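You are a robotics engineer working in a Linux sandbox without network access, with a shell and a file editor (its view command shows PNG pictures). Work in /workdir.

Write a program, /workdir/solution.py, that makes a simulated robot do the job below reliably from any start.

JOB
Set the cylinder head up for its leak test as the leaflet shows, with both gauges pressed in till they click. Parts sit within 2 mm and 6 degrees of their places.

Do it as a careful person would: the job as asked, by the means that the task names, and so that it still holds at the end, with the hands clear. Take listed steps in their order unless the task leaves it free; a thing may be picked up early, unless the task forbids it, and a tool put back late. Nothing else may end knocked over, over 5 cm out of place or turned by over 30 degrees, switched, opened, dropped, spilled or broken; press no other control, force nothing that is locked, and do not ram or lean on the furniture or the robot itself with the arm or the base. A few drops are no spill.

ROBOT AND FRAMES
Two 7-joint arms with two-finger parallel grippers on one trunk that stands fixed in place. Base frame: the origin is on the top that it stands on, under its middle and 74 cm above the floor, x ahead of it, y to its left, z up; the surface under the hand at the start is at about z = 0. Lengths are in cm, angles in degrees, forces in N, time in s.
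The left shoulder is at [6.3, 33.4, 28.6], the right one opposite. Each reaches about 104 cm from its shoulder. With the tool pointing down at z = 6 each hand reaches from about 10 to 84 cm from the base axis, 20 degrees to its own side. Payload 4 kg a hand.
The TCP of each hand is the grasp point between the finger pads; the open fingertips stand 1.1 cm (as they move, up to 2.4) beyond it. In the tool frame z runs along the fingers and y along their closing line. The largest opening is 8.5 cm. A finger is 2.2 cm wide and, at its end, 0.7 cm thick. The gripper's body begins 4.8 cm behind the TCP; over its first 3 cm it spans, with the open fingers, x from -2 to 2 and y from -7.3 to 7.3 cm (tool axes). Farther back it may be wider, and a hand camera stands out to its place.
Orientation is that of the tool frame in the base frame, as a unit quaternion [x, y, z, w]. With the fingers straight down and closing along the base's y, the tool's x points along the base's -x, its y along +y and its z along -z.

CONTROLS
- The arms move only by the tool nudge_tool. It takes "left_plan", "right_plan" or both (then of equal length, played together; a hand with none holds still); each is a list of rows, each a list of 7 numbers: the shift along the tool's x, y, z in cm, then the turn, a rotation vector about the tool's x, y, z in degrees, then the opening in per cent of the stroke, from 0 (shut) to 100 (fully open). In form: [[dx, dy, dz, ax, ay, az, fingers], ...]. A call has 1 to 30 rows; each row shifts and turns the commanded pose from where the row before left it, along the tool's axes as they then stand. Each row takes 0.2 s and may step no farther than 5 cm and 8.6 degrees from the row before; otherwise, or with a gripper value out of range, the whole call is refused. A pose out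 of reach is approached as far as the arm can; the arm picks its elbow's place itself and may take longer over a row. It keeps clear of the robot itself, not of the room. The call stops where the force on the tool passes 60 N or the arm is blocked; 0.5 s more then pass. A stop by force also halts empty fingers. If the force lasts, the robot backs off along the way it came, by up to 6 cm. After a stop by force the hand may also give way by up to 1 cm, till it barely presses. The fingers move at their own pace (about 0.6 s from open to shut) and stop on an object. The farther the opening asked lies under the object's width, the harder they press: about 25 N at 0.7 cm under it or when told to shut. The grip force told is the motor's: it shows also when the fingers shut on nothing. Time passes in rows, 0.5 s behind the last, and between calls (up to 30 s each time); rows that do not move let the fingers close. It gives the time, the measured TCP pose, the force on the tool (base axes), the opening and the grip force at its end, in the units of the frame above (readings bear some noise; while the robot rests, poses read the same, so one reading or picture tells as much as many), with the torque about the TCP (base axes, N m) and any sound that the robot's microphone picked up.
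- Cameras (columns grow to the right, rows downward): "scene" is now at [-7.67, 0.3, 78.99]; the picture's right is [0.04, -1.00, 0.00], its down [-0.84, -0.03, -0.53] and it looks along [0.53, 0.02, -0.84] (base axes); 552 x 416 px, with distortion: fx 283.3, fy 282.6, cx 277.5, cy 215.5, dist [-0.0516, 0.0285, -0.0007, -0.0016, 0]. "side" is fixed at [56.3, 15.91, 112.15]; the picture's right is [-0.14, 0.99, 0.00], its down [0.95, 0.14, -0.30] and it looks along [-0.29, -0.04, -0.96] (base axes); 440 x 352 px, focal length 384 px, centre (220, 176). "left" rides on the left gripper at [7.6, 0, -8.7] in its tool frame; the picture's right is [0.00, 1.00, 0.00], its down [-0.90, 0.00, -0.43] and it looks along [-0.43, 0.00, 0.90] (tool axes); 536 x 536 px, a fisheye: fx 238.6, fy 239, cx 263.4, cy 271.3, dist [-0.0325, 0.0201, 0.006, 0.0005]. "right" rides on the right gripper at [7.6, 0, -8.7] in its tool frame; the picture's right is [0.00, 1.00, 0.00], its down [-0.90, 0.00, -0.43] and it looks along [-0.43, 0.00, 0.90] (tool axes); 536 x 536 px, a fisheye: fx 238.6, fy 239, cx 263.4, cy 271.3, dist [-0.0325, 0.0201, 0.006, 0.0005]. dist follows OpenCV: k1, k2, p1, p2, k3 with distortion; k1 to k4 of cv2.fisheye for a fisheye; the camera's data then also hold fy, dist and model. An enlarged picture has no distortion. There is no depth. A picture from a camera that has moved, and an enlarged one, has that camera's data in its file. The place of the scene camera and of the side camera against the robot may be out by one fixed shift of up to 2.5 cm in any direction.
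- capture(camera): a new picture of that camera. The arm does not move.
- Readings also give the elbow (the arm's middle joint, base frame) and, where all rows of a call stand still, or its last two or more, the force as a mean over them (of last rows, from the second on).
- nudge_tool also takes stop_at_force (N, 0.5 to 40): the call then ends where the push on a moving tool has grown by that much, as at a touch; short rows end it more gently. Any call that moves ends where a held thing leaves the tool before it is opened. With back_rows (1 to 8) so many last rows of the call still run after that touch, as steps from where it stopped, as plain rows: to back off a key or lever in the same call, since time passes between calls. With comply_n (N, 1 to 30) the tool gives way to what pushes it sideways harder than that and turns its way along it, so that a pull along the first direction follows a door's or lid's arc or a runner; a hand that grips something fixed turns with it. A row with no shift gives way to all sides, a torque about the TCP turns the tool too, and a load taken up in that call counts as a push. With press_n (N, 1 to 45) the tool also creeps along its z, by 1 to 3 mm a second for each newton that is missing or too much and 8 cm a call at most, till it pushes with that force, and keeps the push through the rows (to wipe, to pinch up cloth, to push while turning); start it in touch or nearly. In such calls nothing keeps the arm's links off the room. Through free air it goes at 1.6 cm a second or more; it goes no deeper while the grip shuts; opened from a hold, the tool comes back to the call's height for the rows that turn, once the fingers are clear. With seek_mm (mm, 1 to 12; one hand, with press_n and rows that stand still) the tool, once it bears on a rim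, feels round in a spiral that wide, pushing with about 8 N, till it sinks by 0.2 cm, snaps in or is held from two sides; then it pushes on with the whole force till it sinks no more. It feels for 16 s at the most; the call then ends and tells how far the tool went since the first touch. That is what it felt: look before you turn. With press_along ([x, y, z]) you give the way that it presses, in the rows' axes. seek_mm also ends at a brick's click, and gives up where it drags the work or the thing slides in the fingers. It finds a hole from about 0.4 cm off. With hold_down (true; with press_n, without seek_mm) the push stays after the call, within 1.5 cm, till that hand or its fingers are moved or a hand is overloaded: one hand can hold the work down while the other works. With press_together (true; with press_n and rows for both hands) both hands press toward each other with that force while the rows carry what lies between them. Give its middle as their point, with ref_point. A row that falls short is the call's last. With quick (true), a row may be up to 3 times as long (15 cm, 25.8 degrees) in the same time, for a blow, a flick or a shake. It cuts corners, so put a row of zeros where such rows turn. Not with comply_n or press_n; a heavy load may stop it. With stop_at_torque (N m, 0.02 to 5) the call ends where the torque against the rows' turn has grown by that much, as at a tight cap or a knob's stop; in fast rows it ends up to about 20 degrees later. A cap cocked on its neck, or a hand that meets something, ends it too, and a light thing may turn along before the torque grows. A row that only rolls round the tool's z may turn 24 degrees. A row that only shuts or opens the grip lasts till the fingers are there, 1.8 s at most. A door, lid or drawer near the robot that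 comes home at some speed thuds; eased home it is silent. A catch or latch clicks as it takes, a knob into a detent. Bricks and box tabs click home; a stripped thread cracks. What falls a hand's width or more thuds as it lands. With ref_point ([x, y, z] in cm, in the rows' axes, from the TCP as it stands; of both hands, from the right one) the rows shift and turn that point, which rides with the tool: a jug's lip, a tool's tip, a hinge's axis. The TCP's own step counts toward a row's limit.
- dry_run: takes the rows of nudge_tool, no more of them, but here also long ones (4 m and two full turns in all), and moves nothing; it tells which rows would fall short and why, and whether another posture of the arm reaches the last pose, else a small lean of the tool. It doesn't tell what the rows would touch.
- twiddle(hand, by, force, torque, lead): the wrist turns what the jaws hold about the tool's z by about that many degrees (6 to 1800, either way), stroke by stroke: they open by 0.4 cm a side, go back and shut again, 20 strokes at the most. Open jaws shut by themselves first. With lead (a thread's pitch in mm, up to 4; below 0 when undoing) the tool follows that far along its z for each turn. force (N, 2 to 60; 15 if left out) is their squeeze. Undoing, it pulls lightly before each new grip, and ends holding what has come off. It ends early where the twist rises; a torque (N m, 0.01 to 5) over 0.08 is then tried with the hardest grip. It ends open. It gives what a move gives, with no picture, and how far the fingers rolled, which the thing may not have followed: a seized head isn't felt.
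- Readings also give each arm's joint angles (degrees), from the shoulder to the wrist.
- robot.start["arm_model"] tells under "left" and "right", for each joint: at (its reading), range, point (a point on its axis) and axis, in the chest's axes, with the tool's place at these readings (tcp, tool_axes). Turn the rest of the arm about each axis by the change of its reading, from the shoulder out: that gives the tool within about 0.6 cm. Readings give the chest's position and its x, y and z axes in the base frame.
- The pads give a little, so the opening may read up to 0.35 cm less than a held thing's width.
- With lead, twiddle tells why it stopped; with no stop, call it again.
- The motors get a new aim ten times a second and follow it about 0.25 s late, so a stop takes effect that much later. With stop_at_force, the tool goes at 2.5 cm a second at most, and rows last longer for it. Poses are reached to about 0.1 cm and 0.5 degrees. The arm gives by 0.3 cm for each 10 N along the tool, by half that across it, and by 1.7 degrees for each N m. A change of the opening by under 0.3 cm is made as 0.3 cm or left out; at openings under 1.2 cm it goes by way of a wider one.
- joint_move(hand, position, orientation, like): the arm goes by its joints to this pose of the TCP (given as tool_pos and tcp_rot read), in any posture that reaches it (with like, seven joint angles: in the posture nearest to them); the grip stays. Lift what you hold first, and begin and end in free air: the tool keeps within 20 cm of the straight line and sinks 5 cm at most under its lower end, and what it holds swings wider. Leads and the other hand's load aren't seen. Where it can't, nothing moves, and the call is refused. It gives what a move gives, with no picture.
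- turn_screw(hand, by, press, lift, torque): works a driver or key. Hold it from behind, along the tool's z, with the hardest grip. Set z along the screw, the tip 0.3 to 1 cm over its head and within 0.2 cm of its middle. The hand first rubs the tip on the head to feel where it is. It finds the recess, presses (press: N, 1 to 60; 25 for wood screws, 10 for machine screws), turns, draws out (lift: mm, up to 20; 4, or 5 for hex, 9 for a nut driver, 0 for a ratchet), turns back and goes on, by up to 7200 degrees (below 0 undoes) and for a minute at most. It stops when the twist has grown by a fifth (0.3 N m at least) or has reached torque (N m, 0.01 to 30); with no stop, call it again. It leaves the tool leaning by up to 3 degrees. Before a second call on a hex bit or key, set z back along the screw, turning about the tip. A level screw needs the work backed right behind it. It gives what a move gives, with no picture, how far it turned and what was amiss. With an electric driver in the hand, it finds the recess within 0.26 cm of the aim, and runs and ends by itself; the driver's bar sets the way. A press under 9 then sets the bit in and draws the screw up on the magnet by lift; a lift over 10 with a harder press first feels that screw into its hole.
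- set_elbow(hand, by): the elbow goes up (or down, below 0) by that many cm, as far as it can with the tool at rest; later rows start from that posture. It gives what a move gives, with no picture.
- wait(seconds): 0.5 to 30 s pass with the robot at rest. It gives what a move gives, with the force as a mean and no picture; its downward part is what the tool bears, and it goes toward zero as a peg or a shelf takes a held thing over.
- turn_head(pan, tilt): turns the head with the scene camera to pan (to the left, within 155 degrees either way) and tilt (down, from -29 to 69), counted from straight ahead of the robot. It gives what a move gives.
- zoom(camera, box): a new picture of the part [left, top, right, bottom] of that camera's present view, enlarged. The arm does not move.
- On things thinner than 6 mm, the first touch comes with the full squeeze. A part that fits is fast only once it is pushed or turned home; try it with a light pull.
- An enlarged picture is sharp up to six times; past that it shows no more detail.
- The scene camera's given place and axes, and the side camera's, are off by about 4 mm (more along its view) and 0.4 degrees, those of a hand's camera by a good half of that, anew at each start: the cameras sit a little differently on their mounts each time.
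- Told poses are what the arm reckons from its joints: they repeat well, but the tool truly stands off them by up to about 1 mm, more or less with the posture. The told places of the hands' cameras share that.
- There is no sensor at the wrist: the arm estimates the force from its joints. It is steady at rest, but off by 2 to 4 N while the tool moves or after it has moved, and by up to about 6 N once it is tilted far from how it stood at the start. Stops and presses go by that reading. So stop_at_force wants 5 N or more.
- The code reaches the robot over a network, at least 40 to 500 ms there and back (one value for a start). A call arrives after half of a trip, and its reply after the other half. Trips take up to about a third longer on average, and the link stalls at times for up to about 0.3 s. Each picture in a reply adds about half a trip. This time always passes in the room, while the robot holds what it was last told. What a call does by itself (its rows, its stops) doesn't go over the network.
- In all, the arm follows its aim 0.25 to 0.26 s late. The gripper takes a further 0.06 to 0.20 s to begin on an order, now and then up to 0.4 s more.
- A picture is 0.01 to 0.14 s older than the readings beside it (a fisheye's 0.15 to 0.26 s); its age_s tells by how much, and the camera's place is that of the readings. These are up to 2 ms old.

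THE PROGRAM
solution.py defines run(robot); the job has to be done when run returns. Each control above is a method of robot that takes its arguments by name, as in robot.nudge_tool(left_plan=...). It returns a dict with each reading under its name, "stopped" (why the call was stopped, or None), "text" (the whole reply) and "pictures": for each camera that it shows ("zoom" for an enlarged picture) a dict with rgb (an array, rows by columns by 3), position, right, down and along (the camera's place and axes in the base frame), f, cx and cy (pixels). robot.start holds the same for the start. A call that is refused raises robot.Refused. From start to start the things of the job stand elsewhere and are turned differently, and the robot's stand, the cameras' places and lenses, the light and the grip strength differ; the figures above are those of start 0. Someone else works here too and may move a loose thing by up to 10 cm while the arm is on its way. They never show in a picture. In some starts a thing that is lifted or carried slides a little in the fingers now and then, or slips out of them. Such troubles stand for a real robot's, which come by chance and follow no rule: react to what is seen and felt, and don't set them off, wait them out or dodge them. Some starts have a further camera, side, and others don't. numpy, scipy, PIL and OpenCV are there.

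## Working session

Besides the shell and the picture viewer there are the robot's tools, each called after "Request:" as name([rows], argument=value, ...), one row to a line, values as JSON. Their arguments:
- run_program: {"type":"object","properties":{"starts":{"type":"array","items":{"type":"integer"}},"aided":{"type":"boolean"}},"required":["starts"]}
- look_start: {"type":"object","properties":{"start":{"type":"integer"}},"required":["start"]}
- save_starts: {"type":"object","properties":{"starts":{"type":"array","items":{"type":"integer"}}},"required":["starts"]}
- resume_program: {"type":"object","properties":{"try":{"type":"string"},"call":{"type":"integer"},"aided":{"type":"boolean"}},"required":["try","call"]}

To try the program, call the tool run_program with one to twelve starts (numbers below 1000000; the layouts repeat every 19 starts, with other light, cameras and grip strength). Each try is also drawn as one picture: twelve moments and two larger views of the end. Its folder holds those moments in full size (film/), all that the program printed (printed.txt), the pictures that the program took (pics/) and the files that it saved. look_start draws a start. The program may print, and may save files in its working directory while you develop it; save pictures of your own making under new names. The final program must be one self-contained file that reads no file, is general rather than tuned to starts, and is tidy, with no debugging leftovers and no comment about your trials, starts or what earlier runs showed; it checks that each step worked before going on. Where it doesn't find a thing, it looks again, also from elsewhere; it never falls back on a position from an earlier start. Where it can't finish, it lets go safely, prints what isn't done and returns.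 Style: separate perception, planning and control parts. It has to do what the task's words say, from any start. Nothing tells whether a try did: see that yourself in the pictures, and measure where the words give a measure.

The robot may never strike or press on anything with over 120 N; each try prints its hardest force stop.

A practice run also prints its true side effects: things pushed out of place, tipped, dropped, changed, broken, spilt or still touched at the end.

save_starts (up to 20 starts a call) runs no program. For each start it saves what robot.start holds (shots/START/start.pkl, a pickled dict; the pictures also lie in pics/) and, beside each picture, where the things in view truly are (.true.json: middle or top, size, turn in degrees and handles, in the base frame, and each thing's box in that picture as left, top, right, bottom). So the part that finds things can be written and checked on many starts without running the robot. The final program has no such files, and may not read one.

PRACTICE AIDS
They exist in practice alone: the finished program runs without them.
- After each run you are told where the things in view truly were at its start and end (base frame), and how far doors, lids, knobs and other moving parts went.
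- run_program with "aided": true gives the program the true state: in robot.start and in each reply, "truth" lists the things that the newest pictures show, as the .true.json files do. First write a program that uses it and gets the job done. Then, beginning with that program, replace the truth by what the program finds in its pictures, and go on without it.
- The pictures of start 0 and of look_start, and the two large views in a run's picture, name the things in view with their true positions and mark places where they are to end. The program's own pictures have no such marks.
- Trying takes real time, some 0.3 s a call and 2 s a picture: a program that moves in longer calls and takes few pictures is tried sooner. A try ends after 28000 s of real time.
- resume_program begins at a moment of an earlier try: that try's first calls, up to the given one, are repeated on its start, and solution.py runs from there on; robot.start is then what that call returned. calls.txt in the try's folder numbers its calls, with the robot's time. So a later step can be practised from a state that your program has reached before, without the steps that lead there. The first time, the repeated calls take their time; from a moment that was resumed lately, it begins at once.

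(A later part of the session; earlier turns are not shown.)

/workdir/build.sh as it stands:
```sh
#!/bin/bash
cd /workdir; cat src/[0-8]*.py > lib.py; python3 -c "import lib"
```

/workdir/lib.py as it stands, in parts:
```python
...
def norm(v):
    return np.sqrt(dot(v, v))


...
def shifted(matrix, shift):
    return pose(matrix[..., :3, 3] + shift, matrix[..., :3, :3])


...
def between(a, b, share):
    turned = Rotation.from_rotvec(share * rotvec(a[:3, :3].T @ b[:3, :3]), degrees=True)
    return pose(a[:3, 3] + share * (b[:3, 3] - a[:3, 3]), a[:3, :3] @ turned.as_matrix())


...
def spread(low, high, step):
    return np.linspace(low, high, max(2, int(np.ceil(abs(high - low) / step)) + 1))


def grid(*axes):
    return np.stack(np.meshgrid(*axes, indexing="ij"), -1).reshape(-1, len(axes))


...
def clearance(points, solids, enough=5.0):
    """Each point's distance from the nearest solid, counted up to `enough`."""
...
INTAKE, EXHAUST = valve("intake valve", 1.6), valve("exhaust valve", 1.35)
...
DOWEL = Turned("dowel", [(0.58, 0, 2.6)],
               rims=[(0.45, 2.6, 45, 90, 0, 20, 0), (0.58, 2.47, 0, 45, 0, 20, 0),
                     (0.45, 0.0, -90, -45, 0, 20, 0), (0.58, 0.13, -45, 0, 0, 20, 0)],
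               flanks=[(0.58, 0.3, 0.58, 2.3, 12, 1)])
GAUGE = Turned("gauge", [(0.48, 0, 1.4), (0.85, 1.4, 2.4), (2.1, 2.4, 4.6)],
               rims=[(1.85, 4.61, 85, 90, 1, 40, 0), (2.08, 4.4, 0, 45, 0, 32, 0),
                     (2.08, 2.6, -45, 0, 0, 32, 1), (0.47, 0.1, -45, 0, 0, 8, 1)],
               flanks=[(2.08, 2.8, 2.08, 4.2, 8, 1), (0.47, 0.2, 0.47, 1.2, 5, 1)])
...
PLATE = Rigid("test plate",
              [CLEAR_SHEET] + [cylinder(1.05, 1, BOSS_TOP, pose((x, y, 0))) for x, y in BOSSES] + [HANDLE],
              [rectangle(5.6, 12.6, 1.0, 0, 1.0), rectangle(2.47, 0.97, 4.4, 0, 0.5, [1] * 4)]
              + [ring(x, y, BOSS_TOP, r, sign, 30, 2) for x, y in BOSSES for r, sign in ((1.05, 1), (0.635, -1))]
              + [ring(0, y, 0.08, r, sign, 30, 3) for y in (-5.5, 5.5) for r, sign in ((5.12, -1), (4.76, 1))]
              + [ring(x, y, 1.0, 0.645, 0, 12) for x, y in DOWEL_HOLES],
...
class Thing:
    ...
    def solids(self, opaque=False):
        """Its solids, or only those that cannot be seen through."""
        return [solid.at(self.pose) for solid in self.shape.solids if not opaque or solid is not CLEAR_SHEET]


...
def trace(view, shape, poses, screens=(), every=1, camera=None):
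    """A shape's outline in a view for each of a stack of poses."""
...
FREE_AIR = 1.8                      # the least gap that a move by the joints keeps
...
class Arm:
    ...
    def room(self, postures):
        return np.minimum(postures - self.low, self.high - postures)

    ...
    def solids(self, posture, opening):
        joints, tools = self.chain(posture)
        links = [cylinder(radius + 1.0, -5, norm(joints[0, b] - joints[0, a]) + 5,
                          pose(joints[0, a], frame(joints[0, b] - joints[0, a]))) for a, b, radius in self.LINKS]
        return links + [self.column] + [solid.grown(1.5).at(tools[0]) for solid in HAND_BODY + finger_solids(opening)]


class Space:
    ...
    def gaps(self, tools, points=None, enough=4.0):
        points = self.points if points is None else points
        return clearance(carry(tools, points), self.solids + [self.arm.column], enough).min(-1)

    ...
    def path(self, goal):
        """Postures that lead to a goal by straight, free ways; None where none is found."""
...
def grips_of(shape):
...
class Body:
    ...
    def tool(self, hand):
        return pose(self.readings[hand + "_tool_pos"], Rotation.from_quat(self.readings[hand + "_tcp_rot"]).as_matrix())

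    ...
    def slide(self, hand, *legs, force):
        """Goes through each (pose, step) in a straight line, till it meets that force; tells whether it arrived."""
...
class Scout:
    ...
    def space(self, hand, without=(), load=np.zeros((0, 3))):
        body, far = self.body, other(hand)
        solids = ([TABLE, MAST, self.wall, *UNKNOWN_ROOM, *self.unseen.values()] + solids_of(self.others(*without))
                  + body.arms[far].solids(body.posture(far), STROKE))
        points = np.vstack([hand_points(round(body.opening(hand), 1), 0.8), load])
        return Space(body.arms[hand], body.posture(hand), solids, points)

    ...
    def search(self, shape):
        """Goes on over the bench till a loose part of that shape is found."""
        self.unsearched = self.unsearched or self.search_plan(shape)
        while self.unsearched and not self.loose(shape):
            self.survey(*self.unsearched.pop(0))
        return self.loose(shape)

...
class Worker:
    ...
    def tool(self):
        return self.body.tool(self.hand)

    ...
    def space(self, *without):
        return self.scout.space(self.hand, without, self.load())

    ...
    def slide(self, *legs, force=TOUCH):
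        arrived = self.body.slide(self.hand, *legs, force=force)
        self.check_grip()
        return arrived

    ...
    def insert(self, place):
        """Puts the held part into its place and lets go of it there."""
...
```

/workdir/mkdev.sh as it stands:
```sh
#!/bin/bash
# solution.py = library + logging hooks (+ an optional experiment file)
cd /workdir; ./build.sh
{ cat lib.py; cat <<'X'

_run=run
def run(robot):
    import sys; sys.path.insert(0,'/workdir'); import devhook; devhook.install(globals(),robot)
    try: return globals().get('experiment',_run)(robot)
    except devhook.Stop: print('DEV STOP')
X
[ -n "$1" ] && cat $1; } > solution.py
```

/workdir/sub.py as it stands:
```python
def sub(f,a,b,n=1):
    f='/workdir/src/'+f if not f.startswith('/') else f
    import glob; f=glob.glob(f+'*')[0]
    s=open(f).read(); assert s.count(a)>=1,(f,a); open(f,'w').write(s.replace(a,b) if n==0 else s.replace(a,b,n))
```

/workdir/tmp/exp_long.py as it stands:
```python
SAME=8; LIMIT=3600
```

```bash
cd /workdir && sed -n '304,340p' runs/027_start433/trace.txt | cut -c1-170; echo; grep -n "TROUBLE\|found\|Traceback\|picks\|PUT_DOWN\|CONFIRM\|INSERT" runs/027_start436/trace.txt | cut -c1-150 | sed -n '12,62p'
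```

```text
 889.1   picks exhaust valve [22.6  39.42  0.83] 83 0  t1.5
 889.1   picks exhaust valve [22.6  39.42  0.83] 83 6 w0.4 pitch 90 op 2.0 cost 3.6 z[-0.46  0.23 -0.86] lift [0. 0. 4.] t13.3
 889.1 TAKE left  | call 508 real 511
 899.7     nudge l [25.26 14.17 21.15] F [-0.  0.  0.] op 2.16 rows 1   
 902.2     joint l [24.22 34.05  9.27] F [0. 2. 2.] op 2.16 dq 1   
 903.1     nudge l [24.25 34.02  9.29] F [0. 2. 2.] op 2.16 rows 1   
 904.3   spot v 106l exhaust valve 0.93 [22.67 39.42  0.82] d [ 0.07  0.01 -0.  ] 0.3
 908.8     nudge l [21.56 35.51  4.23] F [1. 2. 2.] op 2.16 rows 15   
 910.1     nudge l [21.57 35.5   4.24] F [1. 3. 1.] op 0.29 rows 1   
 912.4     nudge l [21.59 35.42  8.21] F [0. 2. 1.] op 0.29 rows 4   
 914.7   in_hand v 107l 0.76 tip [25.43 42.93  4.16] d [-0.02  0.12 -0.12] turn 1.5 lean 83.0 | reg t0.2
 914.7 FILL exhaust valve | call 519 real 519
 914.7 PUT_DOWN | call 519 real 519
 925.3     joint l [29.62 18.82 20.54] F [-0.  1. -0.] op 0.29 dq 2   
 927.5     joint l [50.96 41.29  9.12] F [-0.  0. -1.] op 0.29 dq 0   
 930.9     nudge l [50.99 41.21  4.68] F [1. 0. 0.] op 0.29 rows 14   
 932.0     nudge l [50.99 41.21  4.67] F [1. 0. 0.] op 2.0 rows 1   
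 934.6     nudge l [51.04 41.79  9.62] F [1. 1. 0.] op 2.0 rows 6   
 934.6 SURVEY left [51. 45.  0.] 13 | call 524 real 537
 936.3     joint l [43.32 45.2  16.34] F [-0.  0.  1.] op 2.0 dq 0   
 944.3     joint l [41.59 50.24 14.42] F [0. 0. 1.] op 2.0 dq 1   
 950.2     joint l [47.35 44.37 17.59] F [-0.  1.  0.] op 2.0 dq 0   
 955.3     joint l [49.97 45.22 17.93] F [-1.  2.  0.] op 2.0 dq 1   
 960.2     joint l [44.28 48.43 16.41] F [0. 1. 0.] op 2.0 dq 1   
 962.5   picks exhaust valve [50.96 45.07  0.83] 83 6 w0.5 pitch 75 op 2.1 cost 2.6 z[ 0.    0.13 -0.99] lift [0. 0. 4.] t6.6
 962.5 TAKE left  | call 546 real 555
 969.9     nudge l [44.31 48.42 16.39] F [0. 1. 0.] op 2.0 rows 1   
 974.2     joint l [50.94 42.29  9.13] F [-0.  1.  0.] op 2.0 dq 0   
 975.0     nudge l [50.94 42.31  9.13] F [-0.  1.  0.] op 2.0 rows 1   
 976.2   spot v 108l 109l 110l 111l 112l 113l exhaust valve 0.94 [50.99 45.06  0.82] d [ 0.03 -0.01 -0.  ] 0.1
 980.8     nudge l [50.99 43.1   3.19] F [1. 2. 1.] op 2.0 rows 15   
 981.8     nudge l [51.   43.11  3.18] F [1. 2. 1.] op 0.56 rows 1   
 984.1     nudge l [51.01 43.1   7.15] F [1. 1. 0.] op 0.56 rows 4   
 986.4   in_hand v 114l 0.87 tip [51.07 49.43  4.26] d [-0.    0.02 -0.  ] turn 0.1 lean 82.6 | reg t0.0
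 986.4 FILL exhaust valve | call 557 real 562
 986.4 PUT_DOWN | call 557 real 562
 995.1     joint l [50.99 43.07  7.71] F [1. 1. 0.] op 0.56 dq 0   

103: 414.8 CONFIRM intake valve | call 210 real 255
107: 420.3   picks intake valve [33.06 23.29  4.47] 3 6 w3.2 pitch -0 op 4.8 cost 1.2 z[-0.01 -0.06 -1.  ] lift [0. 0. 6.] t2.4
117: 441.0 INSERT intake valve | call 227 real 268
127: 471.7 CONFIRM intake valve | call 244 real 288
131: 477.2   picks intake valve [46.46 26.65  0.96] 81 17 w3.2 pitch 75 op 4.8 cost 2.8 z[ 0.03  0.1  -0.99] lift [0. 0. 4.] t2.9
141: 499.7 !! TROUBLE the intake valve slipped out
149: 529.8   found v 52l 53l 54l 55l 56l [1, 0] ['i 0.83/0.16 [50.8 29.5  1. ] 81'] t18
150: 529.8   picks intake valve [50.83 29.51  0.96] 81 0  t1.2
151: 529.8   picks intake valve [50.83 29.51  0.96] 81 6 w0.5 pitch 90 op 1.1 cost 3.1 z[ 0.02 -0.16 -0.99] lift [0. 0. 5.] t3.6
162: 565.3 PUT_DOWN | call 303 real 351
173: 614.1   picks intake valve [39.14 54.02  0.96] 81 18 w3.2 pitch 75 op 4.8 cost 2.8 z[-0.07  0.07 -0.99] lift [0. 0. 4.] t3.5
182: 634.8 !! TROUBLE the intake valve slipped out
```

```bash
cd /workdir && cat > tmp/slips.py <<'E'
import glob,re,sys,collections
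T=collections.defaultdict(lambda:[0,0]); per={}
for f in sorted(glob.glob('runs/0[12]*/trace.txt')):
    if f[5:8]<'017': continue
    L=open(f).read().split('\n'); key=None; ev=[]
    for i,l in enumerate(L):
        m=re.search(r'picks (.*?) \[.*\] (\d+) \d+ w(\S+) pitch (\S+)',l)
        if m: key=(m[1].split()[-1],'lying' if 45<int(m[2])<135 else 'up',m[3] if float(m[3])<1 else 'w',abs(int(m[4]))>=45)
        if ' TAKE ' in l:
            j=i+1
            while j<len(L) and not re.search('CONFIRM|SURVEY| TAKE ',L[j]): j+=1
            B=L[i:j]
            if any('INJECT' in b for b in B) or not key: continue
            s=[k for k,b in enumerate(B) if 'left the tool' in b or 'slipped' in b]
            when=''
            if s:
                shut=next((float(b[:6]) for k,b in enumerate(B[1:]) if 'spot' in B[k-1] ),0); when='%.0fs'%(float(B[s[0]][:6])-shut)
            ev.append((key,bool(s),when))
    per[f[5:-10]]=ev
for r,ev in per.items():
    n=sum(e[1] for e in ev)
    if n: print(r,len(ev),[(e[0][0],e[0][1],e[0][2],e[2]) for e in ev if e[1]])
    for k,s,_ in ev: T[k][0]+=1; T[k][1]+=s
print(len(per))
for k in sorted(T): print(k,T[k])
E
python3 tmp/slips.py
```

```text
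017_start1 11 [('dowel', 'up', 'w', '10s')]
018_start0 19 [('valve', 'lying', 'w', '4s'), ('valve', 'lying', 'w', '144s'), ('valve', 'lying', 'w', '9s')]
018_start4 17 [('valve', 'lying', 'w', '6s'), ('valve', 'lying', 'w', '3s')]
019_start11 4 [('valve', 'lying', '0.4', '2s')]
019_start12 6 [('valve', 'lying', '0.4', '1s')]
019_start13 19 [('valve', 'lying', 'w', '3s'), ('valve', 'up', 'w', '12s')]
019_start15 16 [('valve', 'up', 'w', '10s')]
020_start12 7 [('valve', 'up', 'w', '16s')]
020_start15 19 [('valve', 'lying', '0.4', '2s'), ('plate', 'up', 'w', '12s')]
021_start12 21 [('valve', 'lying', '0.5', '15s'), ('valve', 'lying', 'w', '9s'), ('valve', 'lying', 'w', '7s'), ('valve', 'lying', '0.4', '1s')]
021_start6 15 [('valve', 'up', 'w', '13s'), ('valve', 'lying', 'w', '2s')]
024_start423 14 [('valve', 'up', 'w', '26s')]
025_start428 16 [('gauge', 'up', 'w', '6s'), ('gauge', 'lying', 'w', '2s')]
026_start19000 22 [('plate', 'up', 'w', '3s')]
026_start19007 6 [('dowel', 'lying', 'w', '14s')]
026_start19010 15 [('plate', 'up', 'w', '10s'), ('gauge', 'up', 'w', '3s')]
026_start19014 6 [('dowel', 'lying', 'w', '59s')]
027_start433 27 [('valve', 'lying', 'w', '1s'), ('valve', 'lying', 'w', '2s')]
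027_start435 25 [('valve', 'up', 'w', '11s'), ('valve', 'lying', 'w', '3s'), ('valve', 'lying', 'w', '8s'), ('dowel', 'up', 'w', '7s'), ('dowel', 'up', 'w', '2s'), ('dowel', 'up', 'w', '11s')]
027_start436 7 [('valve', 'up', 'w', '9s'), ('valve', 'lying', 'w', '3s'), ('valve', 'lying', 'w', '2s')]
58
('dowel', 'lying', 'w', True) [23, 2]
('dowel', 'up', 'w', False) [78, 3]
('dowel', 'up', 'w', True) [2, 1]
('gauge', 'lying', 'w', False) [2, 0]
('gauge', 'lying', 'w', True) [23, 1]
('gauge', 'up', 'w', False) [69, 1]
('gauge', 'up', 'w', True) [6, 1]
('plate', 'up', 'w', False) [45, 3]
('valve', 'lying', '0.4', True) [38, 4]
('valve', 'lying', '0.5', True) [38, 1]
('valve', 'lying', 'w', False) [11, 2]
('valve', 'lying', 'w', True) [121, 13]
('valve', 'up', '0.5', True) [15, 0]
('valve', 'up', 'w', False) [210, 7]
```

View /workdir/runs/027_start435/film.png

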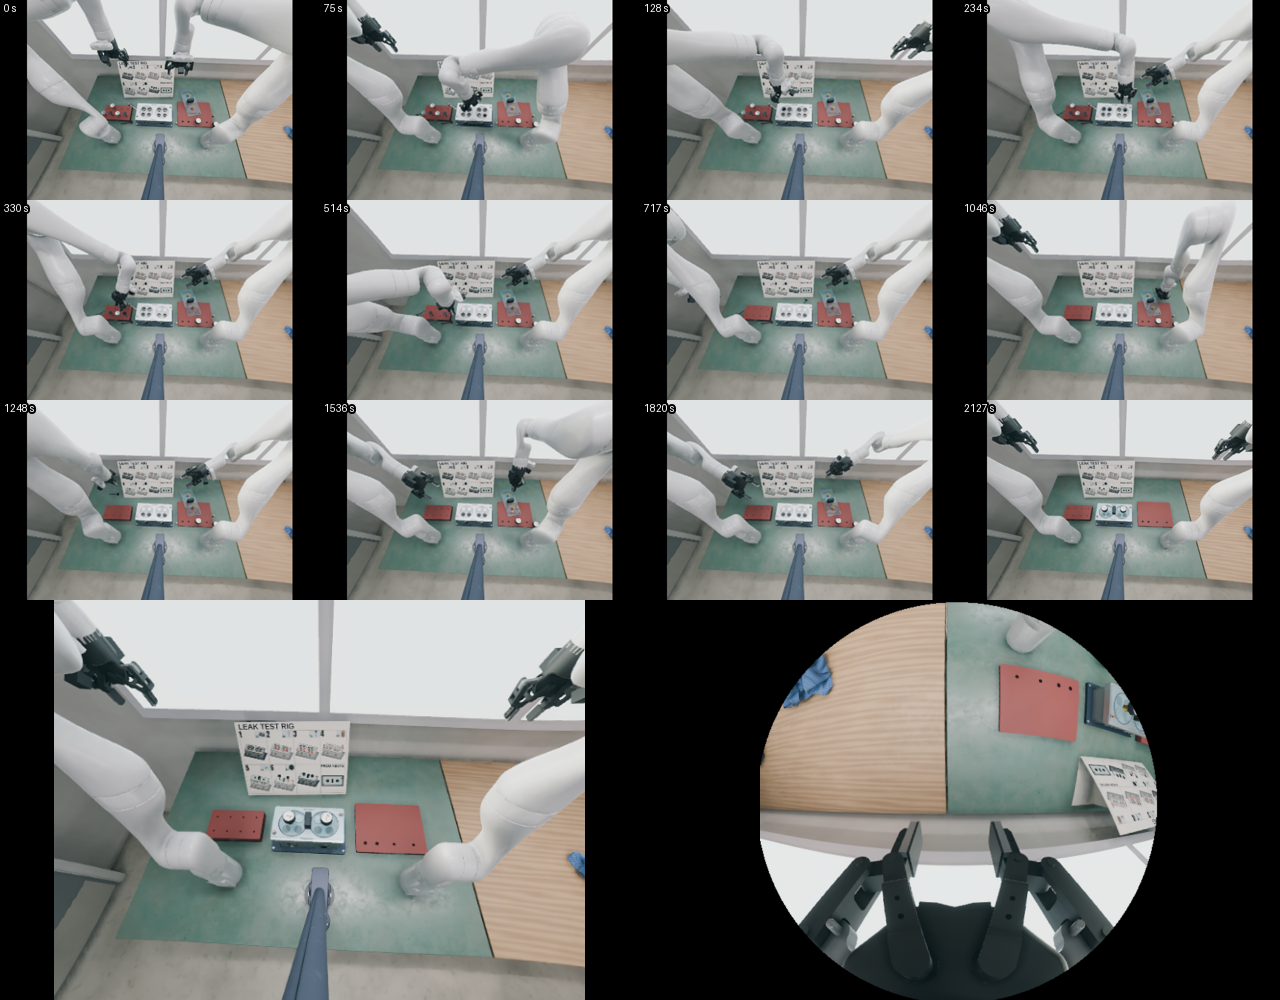

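```bash
cd /workdir && grep -n "TROUBLE\|found\|Traceback\|picks\|PUT_DOWN\|in_place" runs/027_start435/trace.txt | cut -c1-150 | sed -n '14,70p'; tail -5 runs/027_start435/trace.txt | cut -c1-150
```

```text
173: 541.8 !! TROUBLE the left arm did not arrive: stopped (left hand): the held thing left the tool; the commanded pose is now the measured one
175: 544.0 !! TROUBLE the exhaust valve slipped out
183: 575.3   found v 61l 62l 63l 64l 65l [0, 1] ['e 0.86/0.36 [34.  -1.7  0.8] 83'] t11
184: 575.3   picks exhaust valve [20.91 26.26  4.8 ] 0 6 w2.7 pitch -15 op 4.3 cost 1.5 z[-0.24  0.1  -0.96] lift [0. 0. 6.] t1.4
207: 637.4   in_place v 73l 74r exhaust valve 0.82 [ 0.    0.   -0.02] lean 0.1 | reg 0.87 [-0.07  0.02  0.  ] 0.86 [-0.03 -0.01  0.  ]
209: 637.4   picks exhaust valve [16.4  26.32  0.83] 83 0  t0.8
210: 637.4   picks exhaust valve [24.14 47.82  0.83] 83 18 w2.7 pitch -30 op 4.3 cost 4.3 z[ 0.56 -0.56 -0.61] lift [0. 0. 6.] t4.2
220: 667.3 !! TROUBLE the exhaust valve slipped out
228: 699.8   found v 76l 77l 78l 79l 80l [0, 1] ['e 0.90/0.42 [24.8 47.6  0.8] 83'] t12
229: 699.8   picks exhaust valve [16.4  26.32  0.83] 83 0  t0.8
230: 699.8   picks exhaust valve [34.   -1.68  0.83] 83 0  t1.0
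231: 699.8   picks exhaust valve [24.84 47.63  0.83] 83 18 w2.7 pitch -45 op 4.3 cost 4.3 z[ 0.45 -0.41 -0.79] lift [0. 0. 6.] t3.5
252: 768.5   in_place v 87l 88r exhaust valve 0.82 [-0.    0.    0.01] lean 0.2 | reg 0.68 [-0.06  0.02  0.  ] 0.74 [-0.03 -0.02  0.  ]
254: 768.5   picks exhaust valve [16.4  26.32  0.83] 83 0  t0.8
255: 768.5   picks exhaust valve [34.   -1.68  0.83] 83 5 w2.7 pitch -75 op 4.3 cost 6.0 z[-0.23 -0.17 -0.96] lift [ 0.  0. 13.] t1.2
267: 802.5     REFUSED joint_move was refused: it found no way there; nothing moved
268: 802.5 !! TROUBLE the left arm finds no free way
270: 802.5 PUT_DOWN | call 444 real 486
283: 850.6   picks exhaust valve [16.4  26.32  0.83] 83 0  t1.7
284: 850.6   picks exhaust valve [41.96 41.83  0.83] 83 18 w2.7 pitch -75 op 4.3 cost 3.5 z[ 0.1  -0.09 -0.99] lift [0. 0. 4.] t8.5
306: 908.1   in_place v 102l 103r exhaust valve 0.83 [-0.    0.    0.04] lean 0.1 | reg 0.78 [-0.04  0.01  0.  ] 0.63 [-0.01  0.03  0.01]
308: 908.1   picks exhaust valve [16.4  26.32  0.83] 83 0  t0.7
309: 908.1   picks exhaust valve [16.4  26.32  0.83] 83 0  t4.4
319: 954.7   found v 104r 105r 106r 107r 108r [1] ['t 0.90/1.00 [ 36.6 -23.2   2.4] 0'] t5
320: 954.7   found v [2] ['g 0.95/1.00 [ 19.4 -27.4   2.7] 1', 'g 0.92/1.00 [ 17.3 -40.4   2.3] 0'] t16
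321: 954.7   found v [2] ['d 0.90/1.00 [ 24.8 -41.1   1.3] 0', 'd 0.83/1.00 [ 17.7 -11.6   1.3] 180'] t18
323: 992.1   picks exhaust valve [16.4  26.32  0.83] 83 0  t1.3
324: 992.1   picks exhaust valve [16.4  26.32  0.83] 83 2 w2.7 pitch -75 op 4.3 cost 4.3 z[-0.02  0.13 -0.99] lift [6.31 0.   9.01] t10.3
335:1024.6 PUT_DOWN | call 555 real 648
350:1091.7   picks exhaust valve [ 44.96 -35.88   0.83] 83 18 w2.7 pitch -60 op 4.3 cost 3.5 z[ 0.27 -0.27 -0.92] lift [0. 0. 4.] t6.3
363:1121.1 !! TROUBLE the left arm did not arrive: stopped (left hand): the held thing left the tool; the commanded pose is now the measured one
365:1123.2 !! TROUBLE the exhaust valve slipped out
373:1152.7   found v 118l 119l 120l 121l 122l [0, 1] ['e 0.89/0.40 [ 40.9 -31.4   0.8] 83'] t19
374:1152.7   picks exhaust valve [ 40.92 -31.4    0.83] 83 0  t0.9
375:1152.7   picks exhaust valve [ 40.92 -31.4    0.83] 83 18 w0.5 pitch -105 op 2.1 cost 4.1 z[-0.27 -0.27 -0.92] lift [0. 0. 5.] t11.5
386:1200.8 PUT_DOWN | call 646 real 762
404:1270.7   picks exhaust valve [41.94 42.84  0.83] 83 14 w2.7 pitch -75 op 4.3 cost 3.5 z[ 0.    0.13 -0.99] lift [0. 0. 4.] t3.8
427:1327.5   in_place v 136l 137r exhaust valve 0.81 [-0.    0.    0.05] lean 0.1 | reg 0.78 [-0.01 -0.06 -0.  ] 0.56 [0.03 0.   0.  ]
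431:1336.2   picks dowel [ 24.84 -41.1    1.3 ] 0 18 w1.2 pitch -30 op 2.8 cost 2.8 z[ 0.    0.5  -0.87] lift [0. 0. 4.] t5.9
443:1365.6 !! TROUBLE the right arm did not arrive: stopped (right hand): the held thing left the tool; the commanded pose is now the measured one
445:1367.8 !! TROUBLE the dowel slipped out
454:1399.7   found v 140r 141r 142r 143r 144r [1] ['d 0.94/1.00 [ 32.1 -28.7   3.6] 180'] t12
455:1399.7   picks dowel [ 32.09 -28.7    3.64] 180 6 w1.2 pitch -0 op 2.8 cost 1.2 z[-0.   -0.01 -1.  ] lift [0. 0. 4.] t3.5
464:1434.4 !! TROUBLE the dowel slipped out
473:1466.5   found v 146r 147r 148r 149r 150r [1] ['d 0.83/1.00 [ 31.1 -28.4   3. ] 91'] t12
474:1466.5   picks dowel [ 17.7  -11.59   1.3 ] 180 3 w1.2 pitch 60 op 2.8 cost 6.2 z[-0.43  0.75 -0.5 ] lift [0. 0. 4.] t2.1
485:1501.2     REFUSED joint_move was refused: it found no way there; nothing moved
486:1501.2     REFUSED joint_move was refused: it found no way there; nothing moved
487:1501.2     REFUSED joint_move was refused: it found no way there; nothing moved
489:1508.4 !! TROUBLE the right arm did not arrive: stopped (right hand): the held thing left the tool; the commanded pose is now the measured one
491:1510.6 !! TROUBLE the dowel slipped out
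500:1542.0   found v 153r 154r 155r 156r 157r [1] ['d 0.83/1.00 [ 27.4 -24.3   3. ] 90'] t17
501:1542.0   picks dowel [ 27.36 -24.3    2.97] 90 0  t2.0
502:1542.0   picks dowel [ 31.09 -28.36   2.96] 91 14 w1.2 pitch 85 op 2.8 cost 5.2 z[-0.07  0.03 -1.  ] lift [0. 0. 4.] t3.2
528:1628.1   in_place v 166r 167l dowel 0.81 [0.   0.01 0.04] lean 0.0 | reg 0.84 [0.03 0.04 0.  ] 0.74 [ 0.05  0.02 -0.01]
530:1628.1   picks dowel [ 27.36 -24.3    2.97] 90 0  t2.3
531:1628.1   picks dowel [ 27.36 -24.3    2.97] 90 18 w1.2 pitch 75 op 2.8 cost 11.0 z[-0.17  0.19 -0.97] lift [0. 0. 4.] t25.9
2099.6     joint r [27.48  6.16 23.87] F [-2. -3.  1.] op 5.24 dq 1   
2101.9   in_place v 215r 216l gauge 0.92 [-0.01 -0.01  0.04] lean 0.1 | reg 0.79 [ 0.02  0.03 -0.01] 0.66 [ 0.    0.07 -0.  ]
2101.9 FINISH | call 1109 real 1590
2112.4     joint l [42.69 51.78 43.01] F [-0.  0. -1.] op 8.52 dq 2   
2125.0     joint r [ 42.81 -52.1   42.91] F [-1. -1.  1.] op 5.24 dq 1   
```

```bash
cd /workdir && export OMP_NUM_THREADS=1; python3 - <<'E'
from sub import sub
sub('85','''        self.failed.pop()

    def failures(self, part):
        return sum(clearance(tool[:3, 3], part.solids()) < 3 for tool in self.failed)
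''','''        self.failed = [tool for tool in self.failed if clearance(tool[:3, 3], part.solids()) >= 3]

    def failures(self, part):
        """How often a grip has gone wrong where this part lies."""
        return sum(clearance(tool[:3, 3], part.solids()) < 3 for tool in self.failed)
''')
sub('60','''    """Spots on the bench around the boards that have room for a part; first the handy ones near the first board."""
    spots = grid(spread(21, 60, 3), spread(-60, 60, 3), [0])
    spots = spots[np.min([norm(spots - board.middle) for board in boards], 0) < 21]
''','''    """New spots on the bench around the boards that have room for a part; first the handy ones near the first board."""
    spots = grid(spread(21, 60, 3), spread(-60, 60, 3), [0])
    spots = spots[(np.min([norm(spots - board.middle) for board in boards], 0) < 21) & (norm(spots - part.middle) > 5)]
''')
sub('85','MOVES, PATIENCE = 16, 12000','MOVES, PATIENCE = 24, 12000')
E
echo "SAME=8; LIMIT=3000" > tmp/exp_long.py; ./mkdev.sh tmp/exp_long.py; awk 'length>120' lib.py; python3 - <<'E'
import sys; sys.path.insert(0,'/workdir')
from lib import *
for s in (INTAKE,EXHAUST,DOWEL,GAUGE,PLATE): print(s.name,max(clearance(g.tool[:3,3],s.solids) for g in grips_of(s)))
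E
sed -n '/1470.[0-9] TAKE\|1466.5 TAKE/,/TROUBLE/p' runs/027_start435/trace.txt | cut -c1-170; grep -c REFUSED runs/02[3-7]*/trace.txt | grep -v ":0"
```

```text
intake valve 2.172456621772556
exhaust valve 2.1901431436142462
dowel 1.6834204423285475
gauge 1.7110560936871453
test plate 0.1954544728630978
1466.5 TAKE right  | call 809 real 918
1484.8     nudge r [ 18.65 -15.49  24.16] F [ 1. -3.  1.] op 2.8 rows 1   
1489.6     joint r [ 21.07 -17.41   6.51] F [-2. -1.  1.] op 2.8 dq 1   
1490.4     nudge r [ 21.07 -17.39   6.53] F [-3. -1.  1.] op 2.8 rows 1   
1491.6   spot v 151r dowel 0.88 [ 17.76 -11.72   1.3 ] d [ 0.06 -0.13 -0.  ] 0.0
1496.2     nudge r [ 18.54 -13.15   3.59] F [ 0. -2. -2.] op 2.8 rows 15   
1497.8     nudge r [ 18.54 -13.15   3.6 ] F [ 0. -2. -1.] op 1.2 rows 1   
1500.1     nudge r [ 18.55 -13.14   7.63] F [-2. -0.  2.] op 1.2 rows 4   
1501.2   in_hand v 152r 0.77 tip [ 17.77 -11.78   4.07] d [-0.02  0.02  0.01] turn 0.1 lean 0.2 | reg t0.0
1501.2 INSERT dowel | call 819 real 926
1501.2     REFUSED joint_move was refused: it found no way there; nothing moved
1501.2     REFUSED joint_move was refused: it found no way there; nothing moved
1501.2     REFUSED joint_move was refused: it found no way there; nothing moved
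1508.4     joint r [ 27.01 -24.87  10.66] F [-0. -4.  0.] op 0.0 dq 7 stopped (right hand): the held thing left the tool; the commanded pose is now the measured one  
1508.4 !! TROUBLE the right arm did not arrive: stopped (right hand): the held thing left the tool; the commanded pose is now the measured one
runs/023_start335/trace.txt:1
runs/026_start19007/trace.txt:1
runs/027_start435/trace.txt:4
```

```bash
cd /workdir && export OMP_NUM_THREADS=1; python3 - <<'E'
from sub import sub
sub('70','''        """Goes to a pose by the joints along a free path; tells whether it got there."""
''','''        """Goes to a pose by the joints along a free path; tells whether it got there.

        Where the robot refuses, the hand rises a little, so that the next try begins with more room.
        """
''')
sub('70','''            except Trouble:
                return False
''','''            except Trouble:
                higher = shifted(self.tool(hand), 5 * Z)
                if higher[2, 3] < 30 and space.gaps(between(self.tool(hand), higher, 0.5)) > 1 < space.gaps(higher):
                    self.slide(hand, (higher, 1.0), force=12)
                return False
''')
sub('70','''                if higher[2, 3] < 30 and space.gaps(between(self.tool(hand), higher, 0.5)) > 1 < space.gaps(higher):
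''','''                if higher[2, 3] < 30 and space.gaps(shifted(higher, np.outer((-3, 0), Z))).min() > FREE_AIR:
''')
E
./mkdev.sh tmp/exp_long.py; awk 'length>120' lib.py
```

```text
(no output)
```

Request:
run_program(starts=[433,436,437,438,441,449], aided=true)

```text
start 433: the program ran to its end; ended at 1456 s after 742 calls; force stops 0; side effects: none; picture: runs/028_start433/film.png
truly, at the start (base frame, cm): intake valve middle [31.0, 41.8, 4.8], turned -90.0 degrees; intake valve middle [37.0, 36.6, 4.8], turned -90.0 degrees; intake valve middle [31.0, 31.4, 4.8], turned -90.0 degrees; intake valve middle [37.0, 26.2, 4.8], turned -90.0 degrees; exhaust valve middle [37.0, 41.8, 4.8], turned -90.0 degrees; exhaust valve middle [22.7, 39.3, 0.8], turned -53.0 degrees; exhaust valve middle [41.6, 48.5, 0.8], turned 1.0 degrees; exhaust valve middle [25.4, 27.0, 4.4], turned 7.0 degrees; deck dowel middle [38.6, -12.0, 1.3], turned 129.0 degrees; deck dowel middle [28.7, -11.2, 0.6], turned 180.0 degrees; test plate middle [43.0, -28.0, 3.6], turned -42.0 degrees; vacuum gauge middle [24.9, -44.0, 2.1], turned 149.0 degrees; vacuum gauge middle [24.9, -35.2, 2.7], turned -93.0 degrees; test head middle [32.5, 5.0, 5.3], turned -90.0 degrees; valve board middle [34.0, 34.0, 1.7], turned -90.0 degrees; leak test leaflet middle [62.1, 13.6, 13.3], turned -88.0 degrees
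truly, at the end (base frame, cm): intake valve middle [34.5, 12.6, 6.0], turned -142.0 degrees; intake valve middle [34.5, 8.4, 6.0], turned -124.0 degrees; intake valve middle [34.6, 1.5, 6.0], turned -135.0 degrees; intake valve middle [34.6, -2.5, 6.0], turned -128.0 degrees; exhaust valve middle [30.4, -2.6, 6.0], turned 179.0 degrees; exhaust valve middle [30.4, 12.5, 6.0], turned -42.0 degrees; exhaust valve middle [30.5, 8.5, 6.0], turned -25.0 degrees; exhaust valve middle [30.5, 1.6, 6.0], turned 16.0 degrees; deck dowel middle [36.5, -6.4, 10.9], turned 142.0 degrees; deck dowel middle [28.5, 16.4, 10.9], turned 40.0 degrees; test plate middle [32.5, 4.9, 12.9], turned 90.0 degrees; vacuum gauge middle [32.5, 11.1, 14.1], turned 39.0 degrees; vacuum gauge middle [32.5, -1.3, 14.1], turned -76.0 degrees
The head is set up for its leak test.

start 436: the program ran to its end; ended at 1278 s after 646 calls; force stops 0; side effects: none; picture: runs/028_start436/film.png
truly, at the start (base frame, cm): intake valve middle [31.0, 41.8, 4.8], turned -90.0 degrees; intake valve middle [37.0, 36.6, 4.8], turned -90.0 degrees; intake valve middle [31.0, 31.4, 4.8], turned -90.0 degrees; intake valve middle [33.0, 23.3, 4.4], turned -14.0 degrees; exhaust valve middle [41.4, 39.7, 0.8], turned -180.0 degrees; exhaust valve middle [31.0, 36.6, 4.8], turned -90.0 degrees; exhaust valve middle [40.8, 32.8, 3.4], turned -144.0 degrees; exhaust valve middle [27.0, 24.7, 0.8], turned -168.0 degrees; deck dowel middle [29.6, -15.8, 1.7], turned -91.0 degrees; deck dowel middle [29.5, -20.3, 1.7], turned -91.0 degrees; test plate middle [48.4, -32.0, 3.5], turned -27.0 degrees; vacuum gauge middle [29.4, -26.8, 2.7], turned -91.0 degrees; vacuum gauge middle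 [25.3, -40.2, 2.3], turned 126.0 degrees; test head middle [32.5, 5.0, 5.3], turned -90.0 degrees; valve board middle [34.0, 34.0, 1.7], turned -90.0 degrees; leak test leaflet middle [61.8, 14.0, 13.3], turned -92.0 degrees
truly, at the end (base frame, cm): intake valve middle [34.6, 1.5, 6.0], turned -173.0 degrees; intake valve middle [34.5, 8.4, 6.0], turned -138.0 degrees; intake valve middle [34.6, -2.6, 6.0], turned -134.0 degrees; intake valve middle [34.6, 12.5, 6.0], turned -38.0 degrees; exhaust valve middle [30.5, 8.4, 6.0], turned 126.0 degrees; exhaust valve middle [30.4, -2.6, 6.0], turned -164.0 degrees; exhaust valve middle [30.4, 1.5, 6.0], turned -106.0 degrees; exhaust valve middle [30.5, 12.5, 6.0], turned -42.0 degrees; deck dowel middle [36.5, -6.4, 10.9], turned -91.0 degrees; deck dowel middle [28.5, 16.4, 10.9], turned -47.0 degrees; test plate middle [32.5, 4.9, 12.9], turned 90.0 degrees; vacuum gauge middle [32.5, -1.3, 14.1], turned -123.0 degrees; vacuum gauge middle [32.5, 11.1, 14.1], turned 80.0 degrees
The head is set up for its leak test.

start 437: the program ran to its end; ended at 1345 s after 692 calls; force stops 0; side effects: none; picture: runs/028_start437/film.png
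truly, at the start (base frame, cm): intake valve middle [26.7, 40.7, 0.9], turned -180.0 degrees; intake valve middle [37.0, 36.6, 4.8], turned -90.0 degrees; intake valve middle [25.3, 32.0, 0.9], turned -135.0 degrees; intake valve middle [35.4, 21.7, 2.5], turned -110.0 degrees; exhaust valve middle [37.0, 41.8, 4.8], turned -90.0 degrees; exhaust valve middle [31.0, 36.6, 4.8], turned -90.0 degrees; exhaust valve middle [42.5, 33.4, 0.8], turned 175.0 degrees; exhaust valve middle [31.0, 26.2, 4.8], turned -90.0 degrees; deck dowel middle [29.1, -22.8, 1.7], turned -45.0 degrees; deck dowel middle [35.1, -11.7, 1.3], turned 124.0 degrees; test plate middle [47.0, -23.4, 3.6], turned -168.0 degrees; vacuum gauge middle [29.4, -29.4, 2.7], turned -87.0 degrees; vacuum gauge middle [25.2, -41.3, 2.3], turned -4.0 degrees; test head middle [32.5, 5.0, 5.3], turned -90.0 degrees; valve board middle [34.0, 34.0, 1.7], turned -90.0 degrees; leak test leaflet middle [60.3, 10.2, 13.3], turned -92.0 degrees
truly, at the end (base frame, cm): intake valve middle [34.6, 12.5, 6.0], turned -52.0 degrees; intake valve middle [34.5, -2.5, 6.0], turned -156.0 degrees; intake valve middle [34.5, 8.4, 6.0], turned -2.0 degrees; intake valve middle [34.6, 1.6, 6.0], turned 112.0 degrees; exhaust valve middle [30.4, -2.6, 6.0], turned -160.0 degrees; exhaust valve middle [30.5, 1.6, 6.0], turned -151.0 degrees; exhaust valve middle [30.4, 12.5, 6.0], turned -52.0 degrees; exhaust valve middle [30.5, 8.4, 6.0], turned -122.0 degrees; deck dowel middle [36.5, -6.4, 10.9], turned -13.0 degrees; deck dowel middle [28.5, 16.4, 10.9], turned 151.0 degrees; test plate middle [32.4, 4.9, 12.9], turned -90.0 degrees; vacuum gauge middle [32.4, -1.3, 14.1], turned -112.0 degrees; vacuum gauge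 middle [32.4, 11.1, 14.1], turned 27.0 degrees
The head is set up for its leak test.

start 438: the program ran to its end; ended at 1459 s after 725 calls; force stops 0; side effects: none; picture: runs/028_start438/film.png
truly, at the start (base frame, cm): intake valve middle [23.0, 52.4, 4.8], turned -87.0 degrees; intake valve middle [29.2, 47.5, 4.8], turned -87.0 degrees; intake valve middle [23.5, 42.0, 4.8], turned -87.0 degrees; intake valve middle [33.9, 36.9, 2.6], turned 174.0 degrees; exhaust valve middle [28.9, 52.7, 4.8], turned -87.0 degrees; exhaust valve middle [23.2, 47.2, 4.8], turned -87.0 degrees; exhaust valve middle [29.5, 42.3, 4.8], turned -87.0 degrees; exhaust valve middle [18.1, 35.0, 4.4], turned 55.0 degrees; deck dowel middle [24.9, -1.6, 1.3], turned 161.0 degrees; deck dowel middle [28.0, -15.4, 1.7], turned -81.0 degrees; test plate middle [42.8, -29.1, 3.7], turned -82.0 degrees; vacuum gauge middle [29.0, -21.8, 2.7], turned -81.0 degrees; vacuum gauge middle [30.2, -29.2, 2.7], turned -81.0 degrees; test head middle [27.5, 15.0, 5.3], turned -90.0 degrees; leak test leaflet middle [56.3, 21.5, 13.3], turned -92.0 degrees; valve board middle [26.4, 44.8, 1.7], turned -87.0 degrees
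truly, at the end (base frame, cm): intake valve middle [29.5, 18.4, 6.0], turned -164.0 degrees; intake valve middle [29.5, 11.6, 6.0], turned -162.0 degrees; intake valve middle [29.6, 7.4, 6.0], turned -135.0 degrees; intake valve middle [29.6, 22.6, 6.0], turned -111.0 degrees; exhaust valve middle [25.4, 11.6, 6.0], turned 179.0 degrees; exhaust valve middle [25.4, 7.4, 6.0], turned 154.0 degrees; exhaust valve middle [25.5, 18.4, 6.0], turned -169.0 degrees; exhaust valve middle [25.5, 22.6, 6.0], turned 1.0 degrees; deck dowel middle [23.5, 26.4, 10.9], turned -146.0 degrees; deck dowel middle [31.5, 3.6, 10.9], turned -68.0 degrees; test plate middle [27.4, 15.0, 12.9], turned -90.0 degrees; vacuum gauge middle [27.4, 8.8, 14.1], turned -47.0 degrees; vacuum gauge middle [27.4, 21.2, 14.1], turned 55.0 degrees
Setback: the left arm did not arrive: stopped (left hand): the held thing left the tool; the commanded pose is now the measured one
Setback: the exhaust valve slipped out
Setback: the left arm did not arrive: stopped (left hand): the held thing left the tool; the commanded pose is now the measured one
Setback: the exhaust valve slipped out
The head is set up for its leak test.

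start 441: the program ran to its end; ended at 1110 s after 651 calls; force stops 0; side effects: none; picture: runs/028_start441/film.png
truly, at the start (base frame, cm): intake valve middle [20.2, 35.3, 0.9], turned 179.0 degrees; intake valve middle [30.6, 31.4, 4.8], turned -95.0 degrees; intake valve middle [24.2, 26.7, 4.8], turned -95.0 degrees; intake valve middle [29.7, 21.0, 4.8], turned -95.0 degrees; exhaust valve middle [31.1, 36.5, 4.8], turned -95.0 degrees; exhaust valve middle [24.6, 31.9, 4.8], turned -95.0 degrees; exhaust valve middle [30.2, 26.2, 4.8], turned -95.0 degrees; exhaust valve middle [19.3, 19.9, 0.8], turned 27.0 degrees; deck dowel middle [21.9, -23.9, 1.7], turned -88.0 degrees; deck dowel middle [22.1, -28.4, 1.7], turned -88.0 degrees; test plate middle [41.2, -34.5, 3.5], turned 103.0 degrees; vacuum gauge middle [22.2, -34.9, 2.7], turned -88.0 degrees; vacuum gauge middle [22.4, -42.4, 2.7], turned -88.0 degrees; test head middle [27.5, 0.0, 5.3], turned -90.0 degrees; leak test leaflet middle [55.0, 7.4, 13.3], turned -94.0 degrees; valve board middle [27.4, 29.0, 1.7], turned -95.0 degrees
truly, at the end (base frame, cm): intake valve middle [29.5, 7.6, 6.0], turned -91.0 degrees; intake valve middle [29.5, -3.4, 6.0], turned -145.0 degrees; intake valve middle [29.6, -7.5, 6.0], turned -165.0 degrees; intake valve middle [29.6, 3.4, 6.0], turned -117.0 degrees; exhaust valve middle [25.4, -3.4, 6.0], turned 171.0 degrees; exhaust valve middle [25.4, -7.5, 6.0], turned 149.0 degrees; exhaust valve middle [25.4, 3.4, 6.0], turned -129.0 degrees; exhaust valve middle [25.4, 7.5, 6.0], turned -4.0 degrees; deck dowel middle [23.5, 11.4, 10.9], turned 32.0 degrees; deck dowel middle [31.5, -11.4, 10.9], turned -124.0 degrees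; test plate middle [27.5, -0.1, 12.9], turned -90.0 degrees; vacuum gauge middle [27.5, 6.1, 14.1], turned -93.0 degrees; vacuum gauge middle [27.5, -6.3, 14.1], turned -95.0 degrees
The head is set up for its leak test.

start 449: the program ran to its end; ended at 1951 s after 930 calls; force stops 0; side effects: none; picture: runs/028_start449/film.png
truly, at the start (base frame, cm): intake valve middle [20.9, 41.5, 4.8], turned -90.0 degrees; intake valve middle [26.9, 36.3, 4.8], turned -90.0 degrees; intake valve middle [13.6, 31.8, 0.9], turned -108.0 degrees; intake valve middle [30.4, 26.6, 3.4], turned -142.0 degrees; exhaust valve middle [24.7, 47.6, 0.8], turned 55.0 degrees; exhaust valve middle [13.7, 38.1, 0.8], turned 28.0 degrees; exhaust valve middle [26.8, 31.1, 4.8], turned -90.0 degrees; exhaust valve middle [20.8, 25.9, 4.8], turned -90.0 degrees; deck dowel middle [20.7, -18.7, 1.7], turned -93.0 degrees; deck dowel middle [22.1, -11.5, 1.3], turned 57.0 degrees; test plate middle [31.2, -29.2, 3.7], turned -93.0 degrees; vacuum gauge middle [20.1, -29.7, 2.7], turned -93.0 degrees; vacuum gauge middle [19.7, -37.1, 2.7], turned -93.0 degrees; gauge board middle [27.2, -29.0, 0.7], turned -93.0 degrees; leak test leaflet middle [51.0, 13.9, 13.3], turned -94.0 degrees; valve board middle [23.9, 33.7, 1.7], turned -90.0 degrees
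truly, at the end (base frame, cm): intake valve middle [24.6, 1.5, 6.0], turned -145.0 degrees; intake valve middle [24.6, -2.6, 6.0], turned -161.0 degrees; intake valve middle [24.5, 12.5, 6.0], turned 2.0 degrees; intake valve middle [24.5, 8.4, 6.0], turned -74.0 degrees; exhaust valve middle [20.5, 8.4, 6.0], turned -174.0 degrees; exhaust valve middle [20.5, 1.6, 6.0], turned 42.0 degrees; exhaust valve middle [20.4, -2.6, 6.0], turned -124.0 degrees; exhaust valve middle [20.4, 12.5, 6.0], turned 74.0 degrees; deck dowel middle [26.5, -6.4, 10.9], turned -101.0 degrees; deck dowel middle [18.5, 16.4, 10.9], turned 102.0 degrees; test plate middle [22.5, 5.1, 12.9], turned -90.0 degrees; vacuum gauge middle [22.6, -1.1, 14.1], turned -124.0 degrees; vacuum gauge middle [22.5, 11.3, 14.1], turned -125.0 degrees
Setback: the intake valve was not gripped
Setback: the gauge slipped out
The head is set up for its leak test.
```

```bash
cd /workdir && ./build.sh && cp lib.py solution.py && wc -l solution.py && python -c "import ast;ast.parse(open('solution.py').read())" && grep -n "open(\|devhook\|truth\|import " solution.py | head -30; ls runs | tail -5
```

```text
2239 solution.py
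11:import copy
12:import functools
13:from dataclasses import dataclass, field, replace
15:import cv2
16:import numpy as np
17:from scipy.spatial.transform import Rotation
028_start436
028_start437
028_start438
028_start441
028_start449
```

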